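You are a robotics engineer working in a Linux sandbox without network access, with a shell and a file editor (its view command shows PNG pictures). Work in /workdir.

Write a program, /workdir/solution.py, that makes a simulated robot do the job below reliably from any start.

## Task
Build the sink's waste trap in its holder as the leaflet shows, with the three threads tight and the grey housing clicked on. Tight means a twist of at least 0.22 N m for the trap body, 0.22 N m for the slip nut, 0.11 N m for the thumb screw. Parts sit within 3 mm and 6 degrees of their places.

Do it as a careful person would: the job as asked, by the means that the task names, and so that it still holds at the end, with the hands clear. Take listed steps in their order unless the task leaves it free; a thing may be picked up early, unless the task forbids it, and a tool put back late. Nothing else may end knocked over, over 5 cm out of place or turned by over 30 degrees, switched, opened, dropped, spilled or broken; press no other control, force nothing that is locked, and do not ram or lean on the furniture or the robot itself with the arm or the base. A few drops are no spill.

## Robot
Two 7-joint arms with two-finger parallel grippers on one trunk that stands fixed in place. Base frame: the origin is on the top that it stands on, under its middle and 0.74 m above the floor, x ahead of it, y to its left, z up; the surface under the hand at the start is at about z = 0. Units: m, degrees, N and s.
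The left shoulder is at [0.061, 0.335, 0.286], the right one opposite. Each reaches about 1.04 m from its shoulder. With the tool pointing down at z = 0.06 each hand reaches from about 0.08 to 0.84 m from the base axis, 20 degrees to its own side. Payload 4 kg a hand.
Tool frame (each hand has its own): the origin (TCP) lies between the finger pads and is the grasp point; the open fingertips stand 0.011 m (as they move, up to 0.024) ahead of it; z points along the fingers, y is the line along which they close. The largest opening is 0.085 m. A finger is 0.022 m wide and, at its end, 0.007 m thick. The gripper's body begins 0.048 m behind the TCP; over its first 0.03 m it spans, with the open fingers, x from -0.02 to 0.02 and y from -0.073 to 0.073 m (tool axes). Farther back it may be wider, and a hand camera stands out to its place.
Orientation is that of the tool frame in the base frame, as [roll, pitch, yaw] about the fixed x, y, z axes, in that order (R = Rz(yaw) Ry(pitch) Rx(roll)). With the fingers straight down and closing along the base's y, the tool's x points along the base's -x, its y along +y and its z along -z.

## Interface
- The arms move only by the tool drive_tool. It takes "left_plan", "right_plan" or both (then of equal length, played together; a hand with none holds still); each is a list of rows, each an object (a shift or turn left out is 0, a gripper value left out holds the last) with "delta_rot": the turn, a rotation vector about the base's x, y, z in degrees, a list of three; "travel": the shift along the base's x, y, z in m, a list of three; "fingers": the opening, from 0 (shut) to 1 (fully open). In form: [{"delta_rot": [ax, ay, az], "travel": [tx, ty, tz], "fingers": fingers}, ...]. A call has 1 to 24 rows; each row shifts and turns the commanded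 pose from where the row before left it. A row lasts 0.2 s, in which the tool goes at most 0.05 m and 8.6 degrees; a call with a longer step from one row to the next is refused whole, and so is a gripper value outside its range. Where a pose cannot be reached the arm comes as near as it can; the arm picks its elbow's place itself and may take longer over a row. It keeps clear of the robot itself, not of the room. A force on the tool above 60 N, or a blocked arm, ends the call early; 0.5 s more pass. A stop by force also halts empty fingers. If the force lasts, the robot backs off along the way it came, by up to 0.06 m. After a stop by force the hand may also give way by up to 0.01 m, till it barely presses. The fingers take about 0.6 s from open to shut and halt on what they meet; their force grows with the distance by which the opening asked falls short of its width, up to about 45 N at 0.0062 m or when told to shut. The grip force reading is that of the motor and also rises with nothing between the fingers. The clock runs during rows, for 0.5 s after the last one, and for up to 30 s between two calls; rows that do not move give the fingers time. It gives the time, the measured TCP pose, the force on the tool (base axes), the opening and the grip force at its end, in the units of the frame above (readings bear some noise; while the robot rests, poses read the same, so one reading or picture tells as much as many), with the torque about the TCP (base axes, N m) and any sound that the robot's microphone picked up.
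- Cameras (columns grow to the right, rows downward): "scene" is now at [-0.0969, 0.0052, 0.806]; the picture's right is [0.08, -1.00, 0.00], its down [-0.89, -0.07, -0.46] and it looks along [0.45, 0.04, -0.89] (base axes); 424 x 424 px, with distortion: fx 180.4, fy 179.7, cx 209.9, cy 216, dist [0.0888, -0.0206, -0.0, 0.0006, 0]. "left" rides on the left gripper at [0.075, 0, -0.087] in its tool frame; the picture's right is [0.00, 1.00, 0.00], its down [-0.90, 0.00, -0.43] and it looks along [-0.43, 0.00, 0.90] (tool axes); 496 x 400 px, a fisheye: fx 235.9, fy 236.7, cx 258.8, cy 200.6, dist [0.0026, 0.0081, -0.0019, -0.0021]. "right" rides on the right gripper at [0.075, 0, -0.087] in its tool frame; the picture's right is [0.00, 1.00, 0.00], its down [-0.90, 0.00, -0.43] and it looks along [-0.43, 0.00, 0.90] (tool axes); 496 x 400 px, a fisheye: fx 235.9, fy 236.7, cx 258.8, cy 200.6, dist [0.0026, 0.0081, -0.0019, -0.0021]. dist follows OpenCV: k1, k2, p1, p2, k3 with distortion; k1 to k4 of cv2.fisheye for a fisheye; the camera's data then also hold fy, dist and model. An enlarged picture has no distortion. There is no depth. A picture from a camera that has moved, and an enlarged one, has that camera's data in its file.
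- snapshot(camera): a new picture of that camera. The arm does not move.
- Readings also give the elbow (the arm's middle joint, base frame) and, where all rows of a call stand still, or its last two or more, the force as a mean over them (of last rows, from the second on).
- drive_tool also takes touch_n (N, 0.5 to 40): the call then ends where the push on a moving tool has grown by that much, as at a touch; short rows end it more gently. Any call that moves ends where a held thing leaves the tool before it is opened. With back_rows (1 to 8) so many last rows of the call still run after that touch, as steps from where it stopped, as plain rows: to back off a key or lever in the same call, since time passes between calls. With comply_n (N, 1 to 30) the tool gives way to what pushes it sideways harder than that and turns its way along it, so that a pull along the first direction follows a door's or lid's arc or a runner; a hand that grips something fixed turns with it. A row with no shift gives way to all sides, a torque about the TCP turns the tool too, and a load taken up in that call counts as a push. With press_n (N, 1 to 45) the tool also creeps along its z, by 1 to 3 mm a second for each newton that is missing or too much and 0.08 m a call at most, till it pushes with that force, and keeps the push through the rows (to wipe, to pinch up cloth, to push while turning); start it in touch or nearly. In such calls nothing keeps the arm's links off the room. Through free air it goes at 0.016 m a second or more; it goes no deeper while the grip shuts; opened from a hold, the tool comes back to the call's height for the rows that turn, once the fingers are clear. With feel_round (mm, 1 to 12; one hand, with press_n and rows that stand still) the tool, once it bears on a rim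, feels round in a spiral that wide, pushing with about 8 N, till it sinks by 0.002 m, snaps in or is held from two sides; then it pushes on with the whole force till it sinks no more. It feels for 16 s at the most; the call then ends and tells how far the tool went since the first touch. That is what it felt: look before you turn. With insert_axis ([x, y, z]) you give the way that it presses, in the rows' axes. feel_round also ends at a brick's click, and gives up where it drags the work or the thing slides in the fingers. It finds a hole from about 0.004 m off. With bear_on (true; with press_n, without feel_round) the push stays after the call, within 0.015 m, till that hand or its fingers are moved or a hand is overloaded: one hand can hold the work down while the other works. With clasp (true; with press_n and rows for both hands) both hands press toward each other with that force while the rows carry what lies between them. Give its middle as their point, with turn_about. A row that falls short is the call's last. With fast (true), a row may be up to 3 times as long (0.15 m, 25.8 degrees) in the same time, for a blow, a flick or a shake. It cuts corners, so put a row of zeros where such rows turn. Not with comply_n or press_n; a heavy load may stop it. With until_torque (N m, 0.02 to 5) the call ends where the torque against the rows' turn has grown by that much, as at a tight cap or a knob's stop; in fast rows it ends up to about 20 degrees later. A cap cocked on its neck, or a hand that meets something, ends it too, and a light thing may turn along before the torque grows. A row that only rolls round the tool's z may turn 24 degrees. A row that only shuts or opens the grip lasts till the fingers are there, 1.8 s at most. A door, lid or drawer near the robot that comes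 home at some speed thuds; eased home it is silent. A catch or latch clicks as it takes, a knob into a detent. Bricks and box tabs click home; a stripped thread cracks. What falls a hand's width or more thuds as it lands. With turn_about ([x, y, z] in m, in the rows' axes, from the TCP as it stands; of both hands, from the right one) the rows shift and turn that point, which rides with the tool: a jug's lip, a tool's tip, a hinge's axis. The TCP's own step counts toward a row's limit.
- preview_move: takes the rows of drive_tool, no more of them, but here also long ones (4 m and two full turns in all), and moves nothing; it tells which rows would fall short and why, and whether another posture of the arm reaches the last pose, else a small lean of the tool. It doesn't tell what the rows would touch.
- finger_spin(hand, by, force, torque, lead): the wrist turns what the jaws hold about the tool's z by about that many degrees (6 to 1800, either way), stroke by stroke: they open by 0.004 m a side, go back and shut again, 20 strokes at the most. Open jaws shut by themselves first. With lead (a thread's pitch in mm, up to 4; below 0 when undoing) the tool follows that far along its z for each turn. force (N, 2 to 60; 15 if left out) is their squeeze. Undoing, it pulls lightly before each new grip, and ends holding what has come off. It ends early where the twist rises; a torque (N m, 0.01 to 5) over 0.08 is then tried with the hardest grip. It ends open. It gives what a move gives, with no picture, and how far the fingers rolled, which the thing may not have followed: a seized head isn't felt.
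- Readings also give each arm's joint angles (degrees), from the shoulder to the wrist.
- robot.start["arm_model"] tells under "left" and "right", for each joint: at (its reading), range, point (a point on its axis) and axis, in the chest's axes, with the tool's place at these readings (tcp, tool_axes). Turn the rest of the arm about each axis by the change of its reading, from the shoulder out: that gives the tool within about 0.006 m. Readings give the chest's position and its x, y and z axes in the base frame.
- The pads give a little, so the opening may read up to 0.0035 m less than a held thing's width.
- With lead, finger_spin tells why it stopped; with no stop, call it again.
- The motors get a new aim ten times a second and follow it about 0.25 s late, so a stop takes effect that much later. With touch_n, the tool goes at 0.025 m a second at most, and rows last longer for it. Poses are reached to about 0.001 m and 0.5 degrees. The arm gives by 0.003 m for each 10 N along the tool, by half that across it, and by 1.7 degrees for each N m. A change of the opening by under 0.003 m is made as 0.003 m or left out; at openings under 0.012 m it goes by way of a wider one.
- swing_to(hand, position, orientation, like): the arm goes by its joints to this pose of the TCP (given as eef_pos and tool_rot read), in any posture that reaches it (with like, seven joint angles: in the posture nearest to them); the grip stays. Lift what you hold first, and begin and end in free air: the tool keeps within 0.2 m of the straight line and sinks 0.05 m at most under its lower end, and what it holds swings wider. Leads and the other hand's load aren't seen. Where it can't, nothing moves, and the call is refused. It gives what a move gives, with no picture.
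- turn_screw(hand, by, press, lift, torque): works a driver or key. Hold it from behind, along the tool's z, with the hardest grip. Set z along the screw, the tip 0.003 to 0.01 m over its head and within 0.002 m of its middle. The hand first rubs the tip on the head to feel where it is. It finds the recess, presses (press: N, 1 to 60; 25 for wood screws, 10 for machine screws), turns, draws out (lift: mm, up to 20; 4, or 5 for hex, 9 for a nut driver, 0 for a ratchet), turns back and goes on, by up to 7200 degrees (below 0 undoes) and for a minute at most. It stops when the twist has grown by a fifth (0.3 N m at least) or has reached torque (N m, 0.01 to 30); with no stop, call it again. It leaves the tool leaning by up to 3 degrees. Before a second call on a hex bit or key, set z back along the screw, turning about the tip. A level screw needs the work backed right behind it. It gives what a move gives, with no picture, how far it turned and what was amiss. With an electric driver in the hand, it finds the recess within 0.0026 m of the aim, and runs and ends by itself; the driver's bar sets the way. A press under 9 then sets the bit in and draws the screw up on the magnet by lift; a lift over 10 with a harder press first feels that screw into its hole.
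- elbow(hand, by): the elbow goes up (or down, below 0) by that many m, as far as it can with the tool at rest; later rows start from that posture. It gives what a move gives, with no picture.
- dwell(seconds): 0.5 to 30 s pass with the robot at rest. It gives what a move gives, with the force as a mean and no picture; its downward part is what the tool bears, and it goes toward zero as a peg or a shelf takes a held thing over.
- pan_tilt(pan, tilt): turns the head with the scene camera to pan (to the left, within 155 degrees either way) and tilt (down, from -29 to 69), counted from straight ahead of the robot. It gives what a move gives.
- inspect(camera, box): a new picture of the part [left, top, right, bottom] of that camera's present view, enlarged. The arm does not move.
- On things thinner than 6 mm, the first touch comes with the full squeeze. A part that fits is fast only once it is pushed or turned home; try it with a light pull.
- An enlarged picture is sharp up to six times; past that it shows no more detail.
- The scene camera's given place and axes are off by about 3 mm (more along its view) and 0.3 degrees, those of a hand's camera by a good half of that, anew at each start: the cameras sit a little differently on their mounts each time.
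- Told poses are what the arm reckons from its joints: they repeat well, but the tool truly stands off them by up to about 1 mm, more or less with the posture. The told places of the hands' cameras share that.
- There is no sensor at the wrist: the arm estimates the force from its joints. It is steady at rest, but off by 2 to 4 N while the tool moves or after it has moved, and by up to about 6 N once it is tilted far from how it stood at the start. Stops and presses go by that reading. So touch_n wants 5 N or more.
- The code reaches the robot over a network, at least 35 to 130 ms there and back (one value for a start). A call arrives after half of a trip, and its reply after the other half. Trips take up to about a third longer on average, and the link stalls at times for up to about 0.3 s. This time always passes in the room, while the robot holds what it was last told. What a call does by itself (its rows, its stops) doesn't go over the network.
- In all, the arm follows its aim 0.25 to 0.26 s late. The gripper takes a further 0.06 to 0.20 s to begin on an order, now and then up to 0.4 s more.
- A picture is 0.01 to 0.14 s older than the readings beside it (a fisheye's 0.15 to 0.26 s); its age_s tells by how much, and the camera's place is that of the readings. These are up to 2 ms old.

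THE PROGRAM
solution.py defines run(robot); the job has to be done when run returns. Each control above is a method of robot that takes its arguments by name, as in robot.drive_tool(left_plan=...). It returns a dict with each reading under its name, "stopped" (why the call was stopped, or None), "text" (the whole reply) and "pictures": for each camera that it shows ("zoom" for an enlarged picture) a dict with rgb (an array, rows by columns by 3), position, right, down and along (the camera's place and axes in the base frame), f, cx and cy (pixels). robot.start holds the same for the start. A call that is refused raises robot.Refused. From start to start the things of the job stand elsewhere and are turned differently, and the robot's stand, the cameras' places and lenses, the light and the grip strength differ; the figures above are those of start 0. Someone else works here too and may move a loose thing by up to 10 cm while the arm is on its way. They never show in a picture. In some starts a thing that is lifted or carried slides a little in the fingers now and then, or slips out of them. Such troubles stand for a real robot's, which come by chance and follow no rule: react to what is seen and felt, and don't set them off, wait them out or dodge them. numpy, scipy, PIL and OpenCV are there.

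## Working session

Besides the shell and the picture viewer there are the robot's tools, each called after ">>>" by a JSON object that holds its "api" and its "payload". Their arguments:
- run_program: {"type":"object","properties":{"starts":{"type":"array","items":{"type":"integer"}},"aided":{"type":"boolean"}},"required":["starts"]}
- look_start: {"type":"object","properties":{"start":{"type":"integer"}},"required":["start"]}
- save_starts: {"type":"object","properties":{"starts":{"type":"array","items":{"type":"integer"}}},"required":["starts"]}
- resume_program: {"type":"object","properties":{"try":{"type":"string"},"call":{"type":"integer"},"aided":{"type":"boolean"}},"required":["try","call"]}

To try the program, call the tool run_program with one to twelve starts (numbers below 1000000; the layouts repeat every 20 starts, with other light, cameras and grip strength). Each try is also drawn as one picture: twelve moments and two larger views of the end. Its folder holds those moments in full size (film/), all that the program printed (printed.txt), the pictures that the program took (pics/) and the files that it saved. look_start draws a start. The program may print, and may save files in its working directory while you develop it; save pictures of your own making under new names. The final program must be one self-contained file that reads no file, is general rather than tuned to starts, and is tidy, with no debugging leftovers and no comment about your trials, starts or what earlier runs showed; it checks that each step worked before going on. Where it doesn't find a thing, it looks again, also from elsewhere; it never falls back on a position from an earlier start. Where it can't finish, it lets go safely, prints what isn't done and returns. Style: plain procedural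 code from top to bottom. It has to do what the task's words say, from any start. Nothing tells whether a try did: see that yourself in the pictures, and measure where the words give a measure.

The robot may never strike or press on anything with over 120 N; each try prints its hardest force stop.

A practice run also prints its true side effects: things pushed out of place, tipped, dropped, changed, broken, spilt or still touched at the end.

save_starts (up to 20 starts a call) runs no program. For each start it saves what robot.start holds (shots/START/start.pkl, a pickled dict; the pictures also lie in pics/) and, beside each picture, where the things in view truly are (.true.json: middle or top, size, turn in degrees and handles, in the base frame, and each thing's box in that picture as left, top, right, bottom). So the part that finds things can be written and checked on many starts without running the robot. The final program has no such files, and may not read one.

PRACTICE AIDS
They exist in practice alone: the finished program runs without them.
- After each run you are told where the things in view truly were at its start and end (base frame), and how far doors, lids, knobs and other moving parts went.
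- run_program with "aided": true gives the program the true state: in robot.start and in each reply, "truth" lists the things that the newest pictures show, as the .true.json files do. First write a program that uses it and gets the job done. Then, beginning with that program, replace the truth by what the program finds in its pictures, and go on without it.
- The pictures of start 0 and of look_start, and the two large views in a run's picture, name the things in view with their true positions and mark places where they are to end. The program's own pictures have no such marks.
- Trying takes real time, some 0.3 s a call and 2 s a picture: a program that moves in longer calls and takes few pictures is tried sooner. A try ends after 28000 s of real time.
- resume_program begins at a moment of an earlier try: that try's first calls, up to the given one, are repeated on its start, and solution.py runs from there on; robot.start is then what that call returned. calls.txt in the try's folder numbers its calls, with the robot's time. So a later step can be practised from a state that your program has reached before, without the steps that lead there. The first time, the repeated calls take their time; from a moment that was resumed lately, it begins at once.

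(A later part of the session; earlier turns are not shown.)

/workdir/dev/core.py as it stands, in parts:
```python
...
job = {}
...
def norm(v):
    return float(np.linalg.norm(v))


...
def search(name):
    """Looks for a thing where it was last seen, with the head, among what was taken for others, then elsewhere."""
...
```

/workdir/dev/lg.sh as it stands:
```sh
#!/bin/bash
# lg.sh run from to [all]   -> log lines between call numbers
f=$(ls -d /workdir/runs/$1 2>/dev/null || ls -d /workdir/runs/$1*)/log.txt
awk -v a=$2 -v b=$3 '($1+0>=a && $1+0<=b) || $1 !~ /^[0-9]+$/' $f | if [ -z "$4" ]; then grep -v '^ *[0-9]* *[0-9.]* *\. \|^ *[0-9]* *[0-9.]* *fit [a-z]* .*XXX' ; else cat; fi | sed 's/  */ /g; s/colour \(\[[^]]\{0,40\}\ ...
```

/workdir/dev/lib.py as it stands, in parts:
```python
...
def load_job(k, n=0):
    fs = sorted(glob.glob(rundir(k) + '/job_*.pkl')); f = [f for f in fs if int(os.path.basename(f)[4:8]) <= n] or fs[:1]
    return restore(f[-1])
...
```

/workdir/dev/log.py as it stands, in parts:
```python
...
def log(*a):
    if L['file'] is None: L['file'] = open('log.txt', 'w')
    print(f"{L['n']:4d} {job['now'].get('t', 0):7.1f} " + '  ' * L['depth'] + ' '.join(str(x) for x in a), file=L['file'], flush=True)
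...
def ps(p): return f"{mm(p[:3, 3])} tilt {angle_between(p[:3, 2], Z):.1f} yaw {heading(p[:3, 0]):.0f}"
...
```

```bash
cd /workdir/dev && W=200 ./lg.sh 059_start45 157 240 all | head -130; ls ../runs/059_start45/v01[6-9]*jpg ../runs/059_start45/v02[0-3]*jpg
```

```text
 157 320.4 . inspec - {'camera': 'right', 'box': [217, 179, 302, 264]}
 157 320.4 fit1 tube q=0.77 [248.2 100.0 37.8] tilt 0.0 yaw 0 | TRUE [248.0 100.0 67.0] tilt 0 yaw -121.0 z [37.0 97.0] err [0.2 0.0 0.8]
 157 320.4 < look_in_trap [248.2 100.0 37.8] tilt 0.0 yaw 0 
 157 320.4 > install body
 157 320.4 > regrip body
 157 320.4 > pick_up body right lean 91 w 31.0 room 25.0
 158 324.5 . drive_ r 1r f=49.0 -> [258.9 102.3 153.1] F[ 1.6 -0.3 1.1] w50.0 j7 141 cpu 3.1
 159 329.4 . swing_ r -> [318.7 -1.8 140.4] F[ 0.3 -0.1 0.5] w50.0 j7 61
 160 330.6 . swing_ r -> [318.7 -2.2 104.6] F[ 1.2 -1.3 0.6] w50.0 j7 59
 161 331.8 . drive_ r 3r -> [318.7 -1.8 104.5] F[ 0.9 -1.5 0.5] w50.0 j7 59
 161 331.8 > look_at right body
 162 331.8 . inspec - {'camera': 'right', 'box': [193, 155, 330, 292]}
 162 331.8 fit1 body q=0.53 [300.4 -60.3 28.5] tilt 90.4 yaw 112 | TRUE [333.0 -29.0 25.0] tilt 90 yaw 112.0 z [-12.0 62.0] err [5.4 -16.1 3.2]
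 162 331.8 < look_at [300.4 -60.3 28.5] tilt 90.4 yaw 112 
 163 336.5 . drive_ r 16r {'touch_n': 10} -> [317.0 -3.8 27.8] F[ 0.9 -3.3 -0.9] w50.0 j7 51
 164 337.9 . drive_ r 4r -> [317.6 -2.7 27.7] F[ 1.2 -3.2 -0.8] w50.0 j7 50
 165 339.1 . drive_ r 3r {'touch_n': 7} -> [317.3 -3.2 22.8] F[ 0.1 -2.6 -0.7] w50.0 j7 50
 166 340.4 . drive_ r 1r f=21.0 -> [318.2 -2.5 24.9] F[ 0.7 -1.5 4.1] w31.6 j7 50
 167 341.4 . drive_ r 2r -> [317.1 -3.0 38.2] F[ 0.9 -1.4 -1.6] w31.6 j7 50
 168 343.2 . drive_ r 6r -> [317.2 0.6 85.0] F[-0.7 0.6 -1.8] w31.6 j7 50
 168 343.2 > put_down right
 169 353.8 . swing_ r -> [326.1 -94.2 74.9] F[-1.5 -0.5 -2. ] w31.6 j7 -112
 170 355.0 . drive_ r 3r -> [326.2 -94.2 74.9] F[-1.4 -0.6 -2.1] w31.6 j7 -112
 171 355.0 . inspec - {'camera': 'right', 'box': [165, 193, 354, 382]}
 171 355.0 held body q=0.73 [350.2 -40.1 79.1] tilt 96.6 yaw -74 moved [0.8 -1.8 7.4] | TRUE [312.0 -66.0 71.0] tilt 90 yaw -74.0 z [39.0 102.0] err [-1.1 15.2 3.4]
 172 358.3 . drive_ r 8r -> [326.1 -93.2 40.4] F[ 1. -1.5 -0.3] w31.6 j7 -107
 173 359.9 . drive_ r 8r {'touch_n': 6} -> [326.4 -93.1 34.9] F[ 1.3 -0.7 -0.2] w31.6 j7 -107 STOP r5 the force on the tool changed by as much as was asked; the commanded pose now lies on the row's li
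 173 359.9 !! put_down: something is in the way under the body 
 173 359.9 !! regrip: something is in the way under the body 
 173 359.9 !! install: something is in the way under the body 
 173 359.9 > withdraw 
 174 360.7 . drive_ r 1r -> [326.5 -93.1 35.3] F[ 1.4 -1.5 -0.1] w31.6 j7 -108
 175 362.8 . drive_ r 7r -> [329.2 -92.9 94.6] F[ 0.6 -1.3 -2.3] w31.6 j7 -108
 175 362.8 > install body
 175 362.8 > put_down right
 176 369.7 . swing_ r -> [326.8 -47.1 69.1] F[ 2.1 -1.4 -1.4] w31.6 j7 1
 177 370.9 . drive_ r 3r -> [326.9 -47.0 69.1] F[ 2.1 -1.5 -1.4] w31.6 j7 1
 178 370.9 . inspec - {'camera': 'right', 'box': [170, 199, 358, 387]}
 178 370.9 held body q=0.80 [274.0 -72.5 67.6] tilt 89.8 yaw 65 moved [0.6 -0.0 -1.3] | TRUE [320.0 -77.0 65.0] tilt 83 yaw 65.0 z [29.0 102.0] err [-8.9 -12.9 2.7]
 179 373.9 . drive_ r 7r -> [325.2 -47.0 41.2] F[ 2.2 -1.2 -1. ] w31.6 j7 -1
 180 375.4 . drive_ r 4r -> [325.2 -46.7 42.1] F[ 2.2 -1.4 -1.7] w31.6 j7 0
 181 376.8 . drive_ r 4r -> [326.1 -47.4 41.5] F[ 1.5 -1.1 -1.7] w31.6 j7 -1
 182 378.5 . drive_ r 8r {'touch_n': 6} -> [326.3 -47.3 35.0] F[ 2.1 -1.2 0.3] w31.6 j7 -1 STOP r6 the force on the tool changed by as much as was asked; the commanded pose now lies on the row's line,
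 182 378.5 !! put_down: something is in the way under the body 
 182 378.5 !! install: something is in the way under the body 
 182 378.5 > withdraw 
 183 379.4 . drive_ r 1r -> [326.1 -47.3 35.6] F[ 1.7 -1.3 -0.8] w31.6 j7 -1
 184 381.4 . drive_ r 7r -> [323.2 -46.0 95.5] F[-0.6 0.2 -2.1] w31.6 j7 2
 184 381.4 > install body
 184 381.4 > put_down right
 185 390.9 . swing_ r -> [317.2 -95.2 69.4] F[ 1.7 -1.2 -1.1] w31.6 j7 -116 cpu 2.8
 186 392.1 . drive_ r 3r -> [317.3 -95.2 69.5] F[ 1.8 -1.1 -1.2] w31.6 j7 -116
 187 392.1 . inspec - {'camera': 'right', 'box': [164, 194, 356, 385]}
 187 392.1 held body q=0.71 [351.4 -46.5 69.4] tilt 90.2 yaw -86 moved [0.4 0.6 1.3] | TRUE [308.0 -65.0 66.0] tilt 83 yaw -86.0 z [30.0 102.0] err [2.5 15.6 3.3]
 188 395.2 . drive_ r 7r -> [316.7 -95.4 40.8] F[ 1.5 -1.1 -0.7] w31.6 j7 -115
 189 396.6 . drive_ r 4r -> [316.8 -95.4 40.7] F[ 1.2 -1.8 -0.9] w31.6 j7 -115
 190 398.1 . drive_ r 4r -> [316.7 -95.7 40.5] F[ 2.3 -1.8 -1.2] w31.6 j7 -115
 191 399.6 . drive_ r 8r {'touch_n': 6} -> [316.7 -96.3 34.8] F[ 2.2 -3. 0.4] w31.6 j7 -115 STOP r5 the force on the tool changed by as much as was asked; the commanded pose now lies on the row's line
 191 399.6 !! put_down: something is in the way under the body 
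 191 399.6 !! install: something is in the way under the body 
 191 399.6 > withdraw 
 192 400.5 . drive_ r 1r -> [316.7 -96.3 34.8] F[ 2.2 -3.1 0.1] w31.6 j7 -115
 193 402.5 . drive_ r 7r -> [320.3 -95.7 95.3] F[ 2.4 -1.4 0.1] w31.6 j7 -116
 193 402.5 > install body
 193 402.5 > put_down right
 194 412.6 . swing_ r -> [453.1 -253.8 140.1] F[ 2. 0.7 -0.7] w31.6 j7 -118 cpu 7.9
 195 414.0 . swing_ r -> [453.2 -253.7 68.1] F[ 3. -0.6 -0.2] w31.6 j7 -116
 196 415.3 . drive_ r 3r -> [453.2 -253.7 68.5] F[ 3. -0.5 -0.3] w31.6 j7 -116
 197 415.3 . inspec - {'camera': 'right', 'box': [170, 200, 358, 387]}
 197 415.3 held body q=0.78 [506.6 -226.6 67.4] tilt 90.1 yaw -115 moved [-0.2 1.3 -1.0] | TRUE [460.0 -223.0 65.0] tilt 83 yaw -115.0 z [29.0 101.0] err [9.5 13.6 2.3]
 198 418.3 . drive_ r 7r -> [453.2 -253.5 41.5] F[ 1.5 -0.3 0.1] w31.6 j7 -116
 199 419.7 . drive_ r 4r -> [453.2 -254.1 41.3] F[ 2.2 0.2 -0.5] w31.6 j7 -115
 200 421.1 . drive_ r 4r -> [453.2 -254.2 42.0] F[ 1.8 0. -1.1] w31.6 j7 -116
 201 422.8 . drive_ r 8r {'touch_n': 6} -> [453.6 -254.3 35.0] F[1.4 0.4 0.9] w31.6 j7 -116 STOP r5 the force on the tool changed by as much as was asked; the commanded pose now lies on the row's line
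 201 422.8 !! put_down: something is in the way under the body 
 201 422.8 !! install: something is in the way under the body 
 201 422.8 > withdraw 
 202 423.6 . drive_ r 1r -> [453.6 -254.2 35.9] F[ 1.6 0.7 -0.2] w31.6 j7 -116
 203 425.7 . drive_ r 7r -> [456.8 -255.6 94.5] F[ 1.9 -0.6 -1.6] w31.6 j7 -116
 203 425.7 > install body
 203 425.7 > put_down right
 204 427.5 . swing_ r -> [452.7 -253.5 69.5] F[ 0.8 -1.9 1. ] w31.6 j7 -116
 205 428.7 . drive_ r 3r -> [452.7 -253.5 69.8] F[ 0.9 -2. 0.9] w31.6 j7 -116
 206 428.7 . inspec - {'camera': 'right', 'box': [173, 201, 358, 386]}
 206 428.7 held body q=0.78 [506.5 -227.7 68.4] tilt 90.3 yaw -116 moved [-0.1 -0.2 -0.3] | TRUE [460.0 -223.0 66.0] tilt 83 yaw -116.0 z [30.0 102.0] err [9.7 13.3 2.2]
 207 431.7 . drive_ r 7r -> [453.0 -254.2 41.5] F[ 0.6 -0.7 -1. ] w31.6 j7 -115
 208 433.1 . drive_ r 4r -> [453.2 -254.2 41.3] F[ 0.4 -0.5 -0.7] w31.6 j7 -116
 209 434.6 . drive_ r 4r -> [452.8 -254.3 42.4] F[ 0.7 -1.5 -1.1] w31.6 j7 -116
 210 436.0 . drive_ r 4r -> [452.8 -253.4 42.3] F[ 0.6 -2. -1.2] w31.6 j7 -115
 211 437.4 . drive_ r 4r -> [453.4 -253.7 41.7] F[-0.3 -2. -1.2] w31.6 j7 -116
 212 439.4 . drive_ r 8r {'touch_n': 6} -> [453.1 -253.8 34.9] F[ 1.3 -1.5 1. ] w31.6 j7 -115 STOP r7 the force on the tool changed by as much as was asked; the commanded pose now lies on the row's li
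 212 439.4 > let_go right
 213 440.4 . drive_ r 1r f=49.0 -> [453.1 -253.8 34.8] F[ 1.4 -1.2 0. ] w49.1 j7 -115
 214 443.1 . drive_ r 10r -> [456.5 -255.4 109.4] F[ 1.6 -0.2 -0.9] w49.1 j7 -116
 214 443.1 > study body
 215 445.4 . swing_ r -> [456.0 -257.0 220.8] F[ 0.7 -0.8 0.1] w49.1 j7 -119
 216 459.4 . swing_ r -> [545.0 -210.1 152.8] F[ 0.7 -2.5 -0.5] w49.1 j7 143
 217 460.6 . drive_ r 3r -> [545.0 -210.0 153.0] F[ 0.7 -2.5 -0.5] w49.1 j7 143
 218 460.6 . inspec - {'camera': 'right', 'box': [162, 12, 331, 181]}
 219 462.3 . swing_ r -> [465.2 -210.5 153.4] F[ 0.8 -3.2 0.7] w49.1 j7 137
 220 463.6 . drive_ r 3r -> [465.2 -210.1 152.9] F[ 0.8 -2.8 0.6] w49.1 j7 137
 221 463.6 . inspec - {'camera': 'right', 'box': [168, 99, 325, 256]}
 221 463.6 fit2 body q=0.54 [503.1 -230.3 27.7] tilt 89.8 yaw -114 | TRUE [458.0 -229.0 25.0] tilt 90 yaw -114.0 z [-12.0 62.0] err [7.5 15.2 2.8]
 221 463.6 fit2 body q=0.54 [503.1 -230.3 27.7] tilt 89.8 yaw -114 | TRUE [458.0 -229.0 25.0] tilt 90 yaw -114.0 z [-12.0 62.0] err [7.5 15.2 2.8]
 221 463.6 fit2 body q=0.54 [503.1 -230.3 27.7] tilt 89.8 yaw -114 | TRUE [458.0 -229.0 25.0] tilt 90 yaw -114.0 z [-12.0 62.0] err [7.5 15.2 2.8]
 221 463.6 fit2 body q=0.54 [503.1 -230.3 27.7] tilt 89.9 yaw -114 | TRUE [458.0 -229.0 25.0] tilt 90 yaw -114.0 z [-12.0 62.0] err [7.5 15.2 2.8]
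 221 463.6 > regrip body
 221 463.6 > pick_up body right lean 65 w 40.3 room 14.3
 222 483.4 . drive_ r 1r f=58.3 -> [465.0 -210.3 153.0] F[ 1.6 -3. 0.5] w58.5 j7 136 cpu 18.6
 223 487.8 . swing_ r -> [412.9 -190.9 114.1] F[ 0.2 -2.7 -3.4] w58.5 j7 64
 224 489.1 . drive_ r 3r -> [412.9 -191.2 114.0] F[ 0.3 -2.6 -3.4] w58.5 j7 64
 224 489.1 > look_at right body
 225 489.1 . inspec - {'camera': 'right', 'box': [180, 134, 312, 266]}
 225 489.1 fit1 body q=0.51 [504.3 -230.7 27.9] tilt 90.1 yaw -114 | TRUE [458.0 -229.0 25.0] tilt 90 yaw -114.0 z [-12.0 62.0] err [8.7 14.7 2.8]
 225 489.1 < look_at [504.3 -230.7 27.9] tilt 90.1 yaw -114 
 226 493.5 . drive_ r 15r {'touch_n': 10} -> [428.0 -198.3 44.4] F[-1.4 -2.1 -0.4] w58.5 j7 16
 227 495.0 . drive_ r 4r -> [427.7 -198.2 45.4] F[-1.3 -3. -0.2] w58.5 j7 15
 228 496.4 . drive_ r 4r -> [429.0 -198.3 44.5] F[-1.7 -2.7 -0.3] w58.5 j7 17
 229 497.8 . drive_ r 4r -> [427.6 -197.8 44.3] F[-0.5 -2.8 -0.4] w58.5 j7 14
 230 499.3 . drive_ r 4r -> [428.1 -197.7 44.3] F[-0.5 -2.4 -1. ] w58.5 j7 16
 231 500.3 . drive_ r 2r {'touch_n': 7} -> [429.3 -198.1 41.3] F[ 0.6 -1.6 -1.6] w58.5 j7 15
 232 501.5 . drive_ r 1r f=30.3 -> [429.2 -198.1 41.2] F[ 0.5 -1.3 -1.4] w39.9 j7 15
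 233 502.6 . drive_ r 1r -> [429.2 -198.6 47.8] F[-1.4 -2.1 -2.2] w39.9 j7 18
 234 504.6 . drive_ r 7r -> [418.7 -194.7 99.3] F[-1. -0.3 -2. ] w39.9 j7 57
 234 504.6 > put_down right
 235 509.9 . swing_ r -> [417.6 -195.8 320.1] F[ 0.9 -2.2 -4. ] w39.9 j7 108 cpu 1.5
 236 516.2 . swing_ r -> [501.9 54.5 342.5] F[-0.9 -1.9 -3.9] w39.9 j7 0
 237 522.5 . swing_ r -> [339.7 381.7 319.5] F[-1.6 -1.7 -2.6] w39.9 j7 -108
 238 525.1 . swing_ r -> [339.6 381.0 121.6] F[-1. -1.6 -1.2] w39.9 j7 -142
 239 526.3 . drive_ r 3r -> [339.7 381.1 122.0] F[-1.2 -1.6 -1.1] w39.9 j7 -142
../runs/059_start45/v0162_body.jpg
../runs/059_start45/v0171_held_body.jpg
../runs/059_start45/v0178_held_body.jpg
../runs/059_start45/v0187_held_body.jpg
../runs/059_start45/v0197_held_body.jpg
../runs/059_start45/v0206_held_body.jpg
../runs/059_start45/v0221_body.jpg
../runs/059_start45/v0221_body_b.jpg
../runs/059_start45/v0225_body.jpg
```

```bash
cd /workdir/dev && W=190 ./lg.sh 059_start45 520 641 | head -90; W=190 ./lg.sh 059_start45 586 600 all
```

```text
 520 1246.0 fit2 gasket q=0.83 [248.9 100.5 217.0] tilt 0.3 yaw 0 | TRUE [248.0 101.0 219.0] tilt 0 yaw -94.0 z [217.0 222.0] err [0.9 -0.5 0.3]
 520 1246.0 < look_in_trap [248.9 100.5 217.0] tilt 0.3 yaw 0
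 520 1246.0 > install strainer
 520 1246.0 > pick_up strainer right lean 15 w 58.8 room 21.7
 527 1269.2 > look_at right strainer
 528 1269.2 fit1 strainer q=0.67 [123.7 37.4 -0.0] tilt 0.0 yaw 0 | TRUE [124.0 37.0 6.0] tilt 0 yaw -92.0 z [0.0 12.0] err [-0.3 0.4 0.0]
 528 1269.2 !! look_at: the strainer is not where it was seen 
 528 1269.2 !! pick_up: the strainer is not where it was seen 
 528 1269.2 !! install: the strainer is not where it was seen 
 528 1269.2 > withdraw 
 530 1273.5 > install strainer
 530 1273.5 > look_where_left strainer
 530 1273.5 > search strainer
 530 1273.5 > look_down 
 538 1291.6 missing ['strainer']
 538 1291.6 > survey 
 550 1302.0 missing ['strainer']
 550 1302.0 > study strainer
 563 1346.9 fit2 strainer q=0.60 [125.1 37.5 -2.0] tilt 1.7 yaw 0 | TRUE [124.0 37.0 6.0] tilt 0 yaw -92.0 z [0.0 12.0] err [0.9 0.4 -2.0]
 563 1346.9 > study strainer
 579 1392.7 fit2 strainer q=0.68 [124.6 37.2 -0.4] tilt 0.4 yaw -0 | TRUE [124.0 37.0 6.0] tilt 0 yaw -92.0 z [0.0 12.0] err [0.5 0.2 -0.3]
 579 1392.7 > regrip strainer
 579 1392.7 > pick_up strainer right lean 45 w 58.8 room 3.6
 584 1407.4 > look_at right strainer
 585 1407.4 fit1 strainer q=0.67 [124.1 37.2 -0.4] tilt 0.4 yaw -0 | TRUE [124.0 37.0 6.0] tilt 0 yaw -92.0 z [0.0 12.0] err [0.1 0.2 -0.3]
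 585 1407.4 < look_at [124.1 37.2 -0.4] tilt 0.4 yaw -0 
 591 1420.9 > put_down right
 596 1432.7 !! put_down: the strainer cannot be made out in the fingers 
 596 1432.7 !! regrip: the strainer cannot be made out in the fingers 
 596 1432.7 !! install: the strainer cannot be made out in the fingers 
 596 1432.7 > withdraw 
 598 1436.3 > install strainer
 598 1436.3 > put_down right
 601 1440.5 held strainer q=0.67 [212.1 -68.8 40.5] tilt 2.2 yaw -90 moved [2.0 1.2 0.6] | TRUE [212.0 -70.0 46.0] tilt 2 yaw -178.0 z [39.0 54.0] err [0.2 1.0 0.5]
 603 1445.7 > let_go right
 605 1449.3 > look_at right strainer
 606 1449.3 fit1 strainer q=0.71 [209.9 -70.0 0.0] tilt 0.0 yaw -90 | TRUE [210.0 -70.0 6.0] tilt 0 yaw -178.0 z [0.0 12.0] err [-0.1 0.0 0.0]
 606 1449.3 < look_at [209.9 -70.0 0.0] tilt 0.0 yaw -90 
 606 1449.3 > pick_up strainer left lean 0 w 58.8 room 25.0
 615 1470.8 > look_at left strainer
 616 1470.8 fit1 strainer q=0.81 [211.6 -70.4 0.0] tilt 0.0 yaw -90 | TRUE [210.0 -70.0 6.0] tilt 0 yaw -178.0 z [0.0 12.0] err [1.6 -0.4 0.0]
 616 1470.8 < look_at [211.6 -70.4 0.0] tilt 0.0 yaw -90 
 624 1484.0 > set_in strainer left lean 0 w 58.8 room 25.0
 624 1484.0 > line_up strainer left lean 0 w 58.8 room 25.0
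 628 1489.0 held strainer q=0.82 [248.2 99.4 247.1] tilt 0.8 yaw -90 moved [0.3 -0.8 0.1] | TRUE [247.0 100.0 253.0] tilt 1 yaw -178.0 z [247.0 260.0] err [1.2 -0.5 0.1]
 632 1493.2 held strainer q=0.82 [248.6 100.7 234.7] tilt 0.3 yaw -90 moved [-0.3 0.0 0.3] | TRUE [248.0 101.0 241.0] tilt 0 yaw -178.0 z [234.0 247.0] err [0.6 -0.3 -0.2]
 637 1501.8 > lower strainer left lean 1 w 58.8 room 25.0 
 638 1504.4 < lower 212.8 
 638 1504.4 > let_go left 
 640 1507.7 > look_in_trap left strainer
 641 1507.7 fit1 strainer q=0.77 [248.4 100.2 212.8] tilt 0.0 yaw 0 | TRUE [247.0 100.0 219.0] tilt 0 yaw -178.0 z [213.0 225.0] err [1.4 0.2 -0.2]
 641 1507.7 < look_in_trap [248.4 100.2 212.8] tilt 0.0 yaw 0 
 641 1507.7 > install screw
 641 1507.7 > regrip screw
 641 1507.7 > pick_up screw right lean 65 w 20.2 room 7.7
 586 1411.4 . drive_ r 15r {'touch_n': 10} -> [126.5 47.4 27.9] F[ 2. -2.2 -0.3] w77.2 j7 -3
 587 1412.8 . drive_ r 4r -> [126.6 45.9 26.7] F[ 1.5 -2.1 -0.8] w77.2 j7 -3
 588 1413.8 . drive_ r 2r {'touch_n': 7} -> [125.4 44.4 24.0] F[ 1.8 -2.3 0.1] w77.2 j7 -3
 589 1415.0 . drive_ r 1r f=48.8 -> [125.4 44.5 24.1] F[ 1.8 -2.1 0.7] w58.8 j7 -3
 590 1419.5 . drive_ r 19r -> [125.5 44.8 174.4] F[ 3.7 -1.5 -1.6] w58.8 j7 -3
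 591 1420.9 . drive_ r 4r -> [127.3 51.7 193.1] F[ 2.2 -2.2 -2.4] w58.8 j7 -3
 591 1420.9 > put_down right
 592 1424.0 . swing_ r -> [128.4 51.0 319.8] F[ 0.5 0.6 -1.8] w58.8 j7 -5
 593 1428.8 . swing_ r -> [332.2 -37.2 219.7] F[ 0.5 -1.1 0.7] w58.5 j7 -47
 594 1431.4 . swing_ r -> [332.1 -36.9 64.4] F[3.4 0.1 1. ] w58.5 j7 -13
 595 1432.7 . drive_ r 3r -> [332.4 -36.9 64.8] F[3.5 0. 1.1] w58.5 j7 -13
 596 1432.7 . inspec - {'camera': 'right', 'box': [177, 147, 338, 308]}
 596 1432.7 !! put_down: the strainer cannot be made out in the fingers 
 596 1432.7 !! regrip: the strainer cannot be made out in the fingers 
 596 1432.7 !! install: the strainer cannot be made out in the fingers 
 596 1432.7 > withdraw 
 597 1434.2 . drive_ r 1r -> [332.4 -36.9 64.8] F[3.4 0. 1. ] w58.5 j7 -13
 598 1436.3 . drive_ r 7r -> [337.9 -59.9 119.8] F[ 2.4 -0.7 -0.8] w58.5 j7 -24
 598 1436.3 > install strainer
 598 1436.3 > put_down right
 599 1439.2 . swing_ r -> [217.1 -71.4 64.5] F[3.2 0. 1.9] w58.5 j7 -16
 600 1440.5 . drive_ r 3r -> [217.6 -71.4 64.3] F[3.2 0. 1.8] w58.5 j7 -16
```

```bash
cd /workdir/dev && W=170 ./lg.sh 059_start48 335 372 | head -40;  W=170 ./lg.sh 059_start48 470 500 all | head -50
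```

```text
 335 762.1 > set_in washer left lean 0 w 3.8 room 25.0
 335 762.1 > line_up washer left lean 0 w 3.8 room 25.0
 339 766.9 held washer q=0.82 [345.5 -150.8 217.9] tilt 0.4 yaw 0 moved [-1.3 -0.1 0.1] | TRUE [347.0 -150.0 221.0] tilt 1 yaw -93.0 z [218.0 224.0] err [-1.5 -0.8 -0.1]
 343 770.8 held washer q=0.81 [347.5 -150.1 205.2] tilt 0.2 yaw -0 moved [0.2 0.2 0.2] | TRUE [349.0 -149.0 208.0] tilt 0 yaw -93.0 z [205.0 211.0] err [-1.5 -1.1 0.2]
 347 777.4 > let_go left 
 349 781.0 > look_in_trap left washer
 353 785.2 fit2 washer q=0.00 [346.4 -150.5 142.7] tilt 10.4 yaw -0 | TRUE [348.0 -150.0 146.0] tilt 0 yaw -95.0 z [143.0 149.0] err [-2.1 -0.7 -0.3]
 353 785.2 !! look_in_trap: the washer is not to be seen on the trap
 353 785.2 !! set_in: the washer is not to be seen on the trap
 353 785.2 !! install: the washer is not to be seen on the trap
 353 785.2 > withdraw 
 355 790.2 > install washer
 355 790.2 > look_where_left washer
 355 790.2 > stand_over_trap washer
 357 795.1 > look_in_trap left washer
 361 799.6 fit2 washer q=0.00 [346.8 -150.6 142.5] tilt 10.8 yaw -0 | TRUE [348.0 -150.0 146.0] tilt 0 yaw -95.0 z [143.0 149.0] err [-1.7 -0.6 -0.5]
 361 799.6 !! look_in_trap: the washer is not to be seen on the trap
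 361 799.6 > study washer 
 372 823.4 fit2 washer q=0.42 [348.3 -147.6 147.4] tilt 11.0 yaw 0 | TRUE [348.0 -150.0 146.0] tilt 0 yaw -95.0 z [143.0 149.0] err [0.8 2.1 4.4]
 372 823.4 fit2 washer q=0.76 [346.6 -150.2 142.1] tilt 2.8 yaw 11 | TRUE [348.0 -150.0 146.0] tilt 0 yaw -95.0 z [143.0 149.0] err [-1.5 -0.3 -0.9]
 372 823.4 fit2 washer q=0.76 [346.5 -150.2 142.0] tilt 2.3 yaw 17 | TRUE [348.0 -150.0 146.0] tilt 0 yaw -95.0 z [143.0 149.0] err [-1.5 -0.3 -1.0]
 372 823.4 fit2 washer q=0.00 [348.4 -150.4 136.1] tilt 14.0 yaw 11 | TRUE [348.0 -150.0 146.0] tilt 0 yaw -95.0 z [143.0 149.0] err [-0.3 -0.1 -7.0]
 372 823.4 > install nut
 372 823.4 > pick_up nut left lean 0 w 50.0 room 25.0
 470 1122.2 . drive_ r 4r -> [455.9 -39.4 37.1] F[-0.5 0.5 1.1] w16.5 j7 53
 471 1123.5 . drive_ r 4r -> [455.6 -39.3 36.9] F[-0.2 0.3 0.6] w16.5 j7 52
 472 1124.9 . drive_ r 4r -> [455.8 -39.2 35.8] F[0.7 1.7 1.2] w16.5 j7 53
 473 1126.2 . drive_ r 4r -> [455.8 -38.0 36.8] F[0.9 1.8 0.7] w16.5 j7 53
 474 1127.6 . drive_ r 4r -> [455.8 -39.2 36.5] F[0.8 1.5 0. ] w16.5 j7 53
 475 1128.8 . drive_ r 3r {'touch_n': 7} -> [456.3 -39.0 32.9] F[0.3 1.8 2.6] w16.5 j7 53
 476 1129.9 . drive_ r 1r f=0.0 -> [456.7 -38.6 32.9] F[0.6 1.7 3.3] w7.6 j7 53
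 477 1130.9 . drive_ r 2r -> [456.1 -39.0 40.8] F[ 0.1 -0.1 0. ] w7.6 j7 53
 478 1132.1 . drive_ r 7r -> [455.8 -38.8 82.8] F[0.2 0.7 0.1] w0.0 j7 52 STOP r5 the held thing left the tool; the commanded pose is now the measured one
 478 1132.1 !! pick_up: the gasket could not be lifted
 478 1132.1 !! install: the gasket could not be lifted
 478 1132.1 > withdraw 
 479 1133.0 . drive_ r 1r f=8.0 -> [456.0 -38.7 82.9] F[ 0.4 0.8 -0.1] w7.9 j7 52
 480 1136.0 . drive_ r 12r {'touch_n': 15} -> [455.6 -38.9 143.0] F[0.3 1.1 0.9] w7.9 j7 52
 480 1136.0 > install gasket
 480 1136.0 > look_where_left gasket
 480 1136.0 > search gasket
 480 1136.0 > look_down 
 481 1141.5 . swing_ r -> [505.7 -38.5 333.1] F[-0.6 1.6 0.4] w7.9 j7 146
 482 1142.6 . drive_ r 3r -> [505.6 -38.4 332.9] F[-0.7 1.6 0.4] w7.9 j7 146
 483 1142.6 . snapsh - {'camera': 'right'}
 484 1142.6 . inspec - {'camera': 'right', 'box': [149, 0, 367, 218]}
 484 1142.6 found gasket [429.9 -39.7 9.0] tilt 0.0 yaw 0
 484 1142.6 missing []
 484 1142.6 > study gasket
 485 1145.8 . swing_ r -> [504.8 -39.9 152.7] F[0.7 0.8 2.1] w7.9 j7 148
 486 1147.0 . drive_ r 3r -> [504.8 -39.8 152.9] F[0.6 1. 1.9] w7.9 j7 148
 487 1147.0 . inspec - {'camera': 'right', 'box': [200, 38, 317, 155]}
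 488 1148.4 . swing_ r -> [424.5 -39.6 153.2] F[1.7 0.6 0.8] w7.9 j7 141
 489 1149.6 . drive_ r 3r -> [424.8 -39.9 152.8] F[1.1 0.5 0.7] w7.9 j7 142
 490 1149.6 . inspec - {'camera': 'right', 'box': [204, 117, 312, 226]}
 490 1149.6 fit2 gasket q=0.85 [430.8 -39.4 8.5] tilt 0.9 yaw -0 | TRUE [432.0 -39.0 11.0] tilt 0 yaw -91.0 z [9.0 14.0] err [-1.3 -0.3 -0.2]
 490 1149.6 > pick_up gasket right lean 1 w 5.8 room 25.0
 491 1153.4 . drive_ r 1r f=16.8 -> [424.8 -39.8 152.8] F[1.1 0.5 0.7] w16.8 j7 142 cpu 2.8
 492 1160.1 . swing_ r -> [453.4 -52.6 107.2] F[-0.4 -0.4 1.1] w16.8 j7 25
 493 1161.2 . drive_ r 3r -> [453.4 -52.6 107.3] F[-0.3 -0.4 1. ] w16.8 j7 25
 493 1161.2 > look_at right gasket
 494 1161.2 . inspec - {'camera': 'right', 'box': [182, 136, 277, 231]}
 494 1161.2 fit1 gasket q=0.87 [430.7 -39.4 8.5] tilt 0.9 yaw -0 | TRUE [432.0 -39.0 11.0] tilt 0 yaw -91.0 z [9.0 14.0] err [-1.3 -0.3 -0.2]
 494 1161.2 < look_at [430.7 -39.4 8.5] tilt 0.9 yaw -0
 495 1165.0 . drive_ r 15r {'touch_n': 10} -> [453.1 -52.4 36.0] F[-1.3 0.2 1.5] w16.8 j7 24
 496 1166.0 . drive_ r 2r {'touch_n': 7} -> [453.6 -52.2 32.8] F[-1.5 -0.4 2.2] w16.8 j7 25
 497 1166.9 . drive_ r 1r f=0.0 -> [453.6 -52.3 32.8] F[-1.6 -0.5 2.3] w7.6 j7 25
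 498 1167.9 . drive_ r 2r -> [453.5 -52.2 42.2] F[-1. 0.7 0.5] w7.6 j7 25
 499 1169.8 . drive_ r 7r -> [453.4 -52.3 92.7] F[-0.6 0.7 1. ] w7.6 j7 25
 499 1169.8 > set_in gasket right lean 0 w 5.8 room 25.0
 499 1169.8 > line_up gasket right lean 0 w 5.8 room 25.0
 500 1171.7 . swing_ r -> [455.0 -54.1 220.7] F[0.2 0.4 0.7] w7.6 j7 25
```

```bash
cd /workdir/dev && W=170 ./lg.sh 059_start48 544 905 | grep -v 'withdraw\|look_where\|> search' | cut -c1-170 | head -120;  W=170 ./lg.sh 059_start58 140 166 | head -40
```

```text
 544 1237.4 fit1 strainer q=0.85 [347.9 -151.3 212.0] tilt 0.0 yaw 0 | TRUE [348.0 -151.0 219.0] tilt 0 yaw 95.0 z [213.0 225.0] err [-0.1 -0.3 -0.9]
 544 1237.4 < look_in_trap [347.9 -151.3 212.0] tilt 0.0 yaw 0 
 544 1237.4 > install screw
 544 1237.4 > regrip screw
 544 1237.4 !! regrip: no hand can get at the screw 
 544 1237.4 !! install: no hand can get at the screw 
 546 1242.3 > install screw
 546 1242.3 > survey 
 558 1252.3 found screw [495.2 -575.2 10.1] tilt 90.0 yaw 111
 558 1252.3 missing []
 558 1252.3 > regrip screw
 558 1252.3 !! regrip: no hand can get at the screw 
 558 1252.3 !! install: no hand can get at the screw 
 558 1252.3 > install screw
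 558 1252.3 > survey 
 568 1261.2 missing ['screw']
 568 1261.2 > look_down 
 572 1276.8 missing ['screw']
 572 1276.8 > look_down 
 577 1293.1 missing ['screw']
 577 1293.1 > study block
 583 1300.0 fit2 block q=0.78 [286.1 164.4 -0.9] tilt 2.4 yaw -0 | TRUE [288.0 165.0 11.0] tilt 0 yaw -90.0 z [0.0 22.0] err [-1.5 -0.6 -0.9]
 583 1300.0 > look_down 
 587 1305.9 found screw [518.7 44.5 10.1] tilt 90.0 yaw 73
 587 1305.9 missing []
 587 1305.9 > regrip screw
 587 1305.9 !! regrip: no hand can get at the screw 
 587 1305.9 !! install: no hand can get at the screw 
 587 1305.9 > install screw
 587 1305.9 > survey 
 600 1318.5 missing ['screw']
 600 1318.5 > look_down 
 604 1333.9 missing ['screw']
 604 1333.9 > look_down 
 609 1350.2 missing ['screw']
 609 1350.2 > look_down 
 613 1357.0 missing ['screw']
 613 1357.0 > look_down 
 621 1378.7 missing ['screw']
 621 1378.7 > look_down 
 625 1383.7 found screw [39.2 -284.2 10.1] tilt 90.0 yaw -173
 625 1383.7 missing []
 625 1383.7 > regrip screw
 625 1383.7 !! regrip: no hand can get at the screw 
 625 1383.7 !! install: no hand can get at the screw 
 625 1383.7 > install screw
 625 1383.7 > survey 
 636 1394.5 missing ['screw']
 636 1394.5 > look_down 
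 640 1410.3 missing ['screw']
 640 1410.3 > look_down 
 645 1426.5 missing ['screw']
 645 1426.5 > look_down 
 649 1433.4 missing ['screw']
 649 1433.4 > look_down 
 657 1455.2 missing ['screw']
 657 1455.2 > look_down 
 661 1460.2 missing ['screw']
 661 1460.2 > look_down 
 667 1478.5 missing ['screw']
 667 1478.5 > look_down 
 674 1496.2 missing ['screw']
 674 1496.2 > look_down 
 680 1514.9 missing ['screw']
 680 1514.9 > look_down 
 685 1533.8 found screw [523.2 -614.5 10.1] tilt 90.0 yaw 75
 685 1533.8 missing []
 685 1533.8 > regrip screw
 685 1533.8 !! regrip: no hand can get at the screw 
 685 1533.8 !! install: no hand can get at the screw 
 685 1533.8 > install screw
 685 1533.8 > survey 
 696 1545.0 missing ['screw']
 696 1545.0 > look_down 
 700 1560.3 missing ['screw']
 700 1560.3 > look_down 
 705 1576.6 missing ['screw']
 705 1576.6 > look_down 
 709 1583.5 missing ['screw']
 709 1583.5 > look_down 
 717 1605.2 missing ['screw']
 717 1605.2 > look_down 
 721 1610.3 missing ['screw']
 721 1610.3 > look_down 
 727 1628.6 found screw [61.5 40.3 10.1] tilt 90.0 yaw 95
 727 1628.6 missing []
 727 1628.6 > regrip screw
 727 1628.6 > pick_up screw right lean 78 w 20.2 room 17.8
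 733 1648.8 > look_at right screw
 734 1648.8 fit1 screw q=0.37 [61.3 35.4 10.1] tilt 90.0 yaw 90 | TRUE [72.0 68.0 10.0] tilt 90 yaw 0.0 z [0.0 20.0] err [-10.8 -12.1 0.1]
 734 1648.8 !! look_at: the screw is not where it was seen 
 734 1648.8 !! pick_up: the screw is not where it was seen 
 734 1648.8 !! regrip: the screw is not where it was seen 
 734 1648.8 !! install: the screw is not where it was seen 
 736 1653.1 > install screw
 736 1653.1 > look_down 
 743 1671.4 found screw [65.7 102.9 10.1] tilt 90.0 yaw -101
 743 1671.4 missing []
 743 1671.4 > study screw
 749 1690.9 fit2 screw q=0.60 [91.3 67.5 10.3] tilt 90.7 yaw -0 | TRUE [72.0 68.0 10.0] tilt 90 yaw 0.0 z [0.0 20.0] err [-1.2 -0.6 0.1]
 749 1690.9 > regrip screw
 749 1690.9 > pick_up screw right lean 91 w 41.0 room 11.0
 756 1716.1 > look_at right screw
 757 1716.1 fit1 screw q=0.68 [92.1 67.7 10.3] tilt 90.7 yaw 1 | TRUE [72.0 68.0 10.0] tilt 90 yaw 0.0 z [0.0 20.0] err [-0.4 -0.7 0.1]
 757 1716.1 < look_at [92.1 67.7 10.3] tilt 90.7 yaw 1 
 766 1730.5 > put_down right
 769 1739.0 held screw q=0.72 [153.6 196.2 48.7] tilt 91.1 yaw -53 moved [-1.0 -0.2 -1.0] | TRUE [170.0 210.0 50.0] tilt 89 yaw 137.0 z [38.0 62.0] err [-1.2 -0.0 -1.7]
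 772 1745.0 > let_go right
 774 1748.7 > study screw
 788 1788.6 fit2 screw q=0.64 [155.3 196.1 9.8] tilt 91.1 yaw -139 | TRUE [172.0 211.0 10.0] tilt 90 yaw 131.0 z [-2.0 22.0] err [-1.2 -1.4 -0.6]
 788 1788.6 > regrip screw
 788 1788.6 > pick_up screw left lean 46 w 20.2 room 16.3
 796 1813.3 > look_at left screw
 797 1813.3 fit1 screw q=0.69 [154.5 196.1 9.8] tilt 91.1 yaw -139 | TRUE [172.0 211.0 10.0] tilt 90 yaw 131.0 z [-2.0 22.0] err [-2.1 -1.4 -0.6]
 797 1813.3 < look_at [154.5 196.1 9.8] tilt 91.1 yaw -139 
 807 1829.0 > put_down left
 807 1829.0 REFUSED swing_to swing_to was refused: it found no way there; nothing moved
 811 1838.8 > look_at left block
 812 1838.8 fit1 block q=0.73 [286.5 165.1 -0.9] tilt 2.4 yaw 1 | TRUE [288.0 165.0 11.0] tilt 0 yaw -90.0 z [0.0 22.0] err [-1.0 0.0 -0.9]
 812 1838.8 < look_at [286.5 165.1 -0.9] tilt 2.4 yaw 1 
 142 308.7 held seal q=0.83 [246.9 101.2 102.0] tilt 11.0 yaw -0 moved [-0.1 0.3 2.3] | TRUE [248.0 101.0 104.0] tilt 11 yaw -94.0 z [96.0 111.0] err [-1.0 0.6 -0.0]
 146 312.9 held seal q=0.84 [248.2 101.5 86.2] tilt 0.6 yaw 0 moved [-0.4 0.2 0.0] | TRUE [250.0 101.0 88.0] tilt 1 yaw -94.0 z [85.0 90.0] err [-1.8 0.5 0.1]
 152 322.0 > let_go right 
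 154 325.6 > look_in_trap right seal
 158 330.0 fit2 seal q=0.57 [246.3 103.3 64.2] tilt 24.2 yaw 3 | TRUE [247.0 100.0 59.0] tilt 0 yaw -90.0 z [57.0 61.0] err [-1.3 3.8 7.0]
 158 330.0 !! look_in_trap: the seal is not to be seen on the trap
 158 330.0 !! set_in: the seal is not to be seen on the trap
 158 330.0 !! install: the seal is not to be seen on the trap
 158 330.0 > withdraw 
 160 335.9 > install seal
 160 335.9 > look_where_left seal
 160 335.9 > stand_over_trap seal
 162 341.2 > look_in_trap right seal
 166 345.7 fit2 seal q=0.77 [245.8 100.3 57.5] tilt 1.6 yaw 0 | TRUE [247.0 100.0 59.0] tilt 0 yaw -90.0 z [57.0 61.0] err [-1.3 0.3 0.4]
 166 345.7 < look_in_trap [245.8 100.3 57.5] tilt 1.6 yaw 0
 166 345.7 > install tube
 166 345.7 > pick_up tube right lean 0 w 32.0 room 20.6
```

```bash
cd /workdir/runs && cat > /tmp/st.py <<'E'
import glob, re, collections, numpy as np
good, bad = collections.defaultdict(list), collections.defaultdict(list)
for f in sorted(glob.glob('/workdir/runs/0[4-9]*/log.txt')):
    for l in open(f):
        m = re.search(r'(fit1|fit2|held) (\w+) q=([\d.]+) .*? tilt ([\d.]+) .*TRUE .* tilt (\d+) .* err \[(\S+) (\S+) (\S+)\]', l)
        if not m: continue
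        k, n, q, t, T, *e = m.groups(); e = np.linalg.norm([float(x) for x in e])
        ok = e < (22 if n == 'body' else 6 if n != 'screw' else 9)
        (good if ok else bad)[n].append((float(q), k, f.split('/')[-2], l.split()[0]))
for n in good:
    g = sorted(x for x in good[n] if x[0] > 0); b = sorted(bad[n], reverse=True)
    print(n, len(g), 'good low', [f'{x[0]}{x[1][0]}{x[1][-1]}' for x in g[:7]], 'p10', g[len(g)//10][0], '| bad', len(b), [f'{x[0]}{x[1][0]}{x[1][-1]}' for x in b[:7]])
E
python3 /tmp/st.py
```

```text
nut 98 good low ['0.4f1', '0.42f1', '0.49f1', '0.51f1', '0.53f1', '0.53f1', '0.53f1'] p10 0.54 | bad 0 []
housing 186 good low ['0.23f2', '0.24f2', '0.25f2', '0.26f2', '0.39f2', '0.49f1', '0.51f2'] p10 0.56 | bad 76 ['0.43f2', '0.43f2', '0.43f2', '0.43f2', '0.42f2', '0.41f2', '0.41f2']
gasket 83 good low ['0.4hd', '0.42hd', '0.45hd', '0.46hd', '0.46hd', '0.46hd', '0.48hd'] p10 0.55 | bad 0 []
strainer 85 good low ['0.6f2', '0.67f1', '0.67f1', '0.67hd', '0.68f2', '0.71f1', '0.71f2'] p10 0.71 | bad 0 []
screw 176 good low ['0.38f1', '0.41f1', '0.5f1', '0.51f1', '0.54f2', '0.55f1', '0.55f1'] p10 0.61 | bad 4 ['0.37f1', '0.33f2', '0.18f2', '0.12f2']
cup 111 good low ['0.58hd', '0.61hd', '0.63hd', '0.63hd', '0.63hd', '0.63hd', '0.64hd'] p10 0.65 | bad 2 ['0.06f1', '0.05f1']
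seal 174 good low ['0.32f2', '0.33f2', '0.36f2', '0.37f2', '0.38f2', '0.38f2', '0.38f2'] p10 0.39 | bad 473 ['0.69f1', '0.63f2', '0.62f2', '0.62f2', '0.61f2', '0.61f2', '0.61f2']
tube 102 good low ['0.62hd', '0.63hd', '0.65f1', '0.67hd', '0.68f1', '0.68hd', '0.68hd'] p10 0.7 | bad 41 ['0.64f2', '0.64f2', '0.56f2', '0.56f2', '0.56f2', '0.56f2', '0.56f2']
body 202 good low ['0.38f1', '0.47hd', '0.48f1', '0.48f1', '0.48hd', '0.48hd', '0.5f2'] p10 0.54 | bad 8 ['0.28f2', '0.28f2', '0.27f2', '0.23f2', '0.21f2', '0.21f2', '0.18f2']
pipe 93 good low ['0.7hd', '0.72hd', '0.72hd', '0.73hd', '0.75f1', '0.75f1', '0.75hd'] p10 0.76 | bad 0 []
washer 118 good low ['0.35hd', '0.37hd', '0.4hd', '0.42f2', '0.43hd', '0.43hd', '0.44hd'] p10 0.46 | bad 1 ['0.0f2']
block 14 good low ['0.48f1', '0.62f1', '0.67f1', '0.7f1', '0.7f1', '0.71f1', '0.72f1'] p10 0.62 | bad 1 ['0.25f2']
```

```bash
cd /workdir/dev && W=150 ./lg.sh 059_start48 0 62 | grep -v fit1 | head -30; cat > /tmp/a6.py <<'E'
exec(open('/workdir/dev/lib.py').read())
load_job('059_start48', 0)
v = job['overview']
im = v['rgb'][:, :, ::-1].astype(np.uint8).copy()
im2 = im.copy(); im2[v['robot']] = 0.6 * im2[v['robot']] + (0, 0, 100)
cv2.imwrite('/tmp/m.png', np.hstack([im[300:750, 350:1050], im2[300:750, 350:1050]]))
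print(ps(job['poses']['screw']))
E
OMP_NUM_THREADS=1 python3 /tmp/a6.py; cd ../runs/059_start48; ls pics/*left.png pics/*right.png | tr '\n' ' '
```

```text
 4 19.1 > get_bearings 
 4 19.1 > search holder
 4 19.1 > survey 
 14 20.3 found holder [349.3 -147.3 0.0] tilt 0.0 yaw -2
 14 20.3 found strainer [200.7 252.5 0.0] tilt 0.0 yaw 0
 14 20.3 found washer [347.0 -29.5 9.0] tilt 0.0 yaw 0
 14 20.3 found seal [262.4 -20.7 9.0] tilt 0.0 yaw 0
 14 20.3 found gasket [430.4 -38.4 9.0] tilt 0.0 yaw 0
 14 20.3 found block [291.6 164.8 -0.0] tilt 0.0 yaw 0
 14 20.3 found cup [388.4 -328.6 0.0] tilt 0.0 yaw 0
 14 20.3 found housing [390.8 217.1 0.0] tilt 0.0 yaw 0
 14 20.3 found body [476.1 -189.0 28.3] tilt 90.0 yaw -76
 14 20.3 found pipe [410.4 -106.1 0.0] tilt 0.0 yaw 0
 14 20.3 found nut [360.0 56.2 0.0] tilt 0.0 yaw 0
 14 20.3 found screw [97.3 69.3 10.1] tilt 90.0 yaw -180
 14 20.3 found tube [186.2 20.1 0.0] tilt 0.0 yaw 0
 14 20.3 missing []
 14 20.3 > calibrate left
 37 93.2 < calibrate [346.6 -150.8 0.0] tilt 0.0 yaw -0 mounts [0.4 0.2 2.4][0.03 0.15 0.05] [0.0 0.0 0.0][0. 0. 0.] 
 37 93.2 > calibrate right
 62 147.8 < calibrate [347.3 -150.8 0.0] tilt 0.0 yaw -0 mounts [0.4 0.2 2.4][0.03 0.15 0.05] [1.5 0.9 -1.7][ 0.15 -0.03 -0.02] 
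 62 147.8 > install cup
 62 147.8 > pick_up cup right lean 0 w 56.5 room 24.4
[94.9 65.8 10.1] tilt 90.0 yaw -180
pics/000_left.png pics/000_right.png pics/534_right.png pics/624_left.png pics/629_left.png pics/639_left.png pics/656_left.png pics/661_left.png pics/665_left.png pics/673_right.png pics/677_right.png pics/693_left.png pics/698_left.png pics/702_left.png pics/710_right.png pics/714_right.png pics/721_left.png pics/728_right.png pics/734_left.png pics/739_right.png pics/754_left.png pics/759_left.png pics/763_left.png pics/771_right.png pics/775_right.png pics/782_left.png pics/798_left.png 
```

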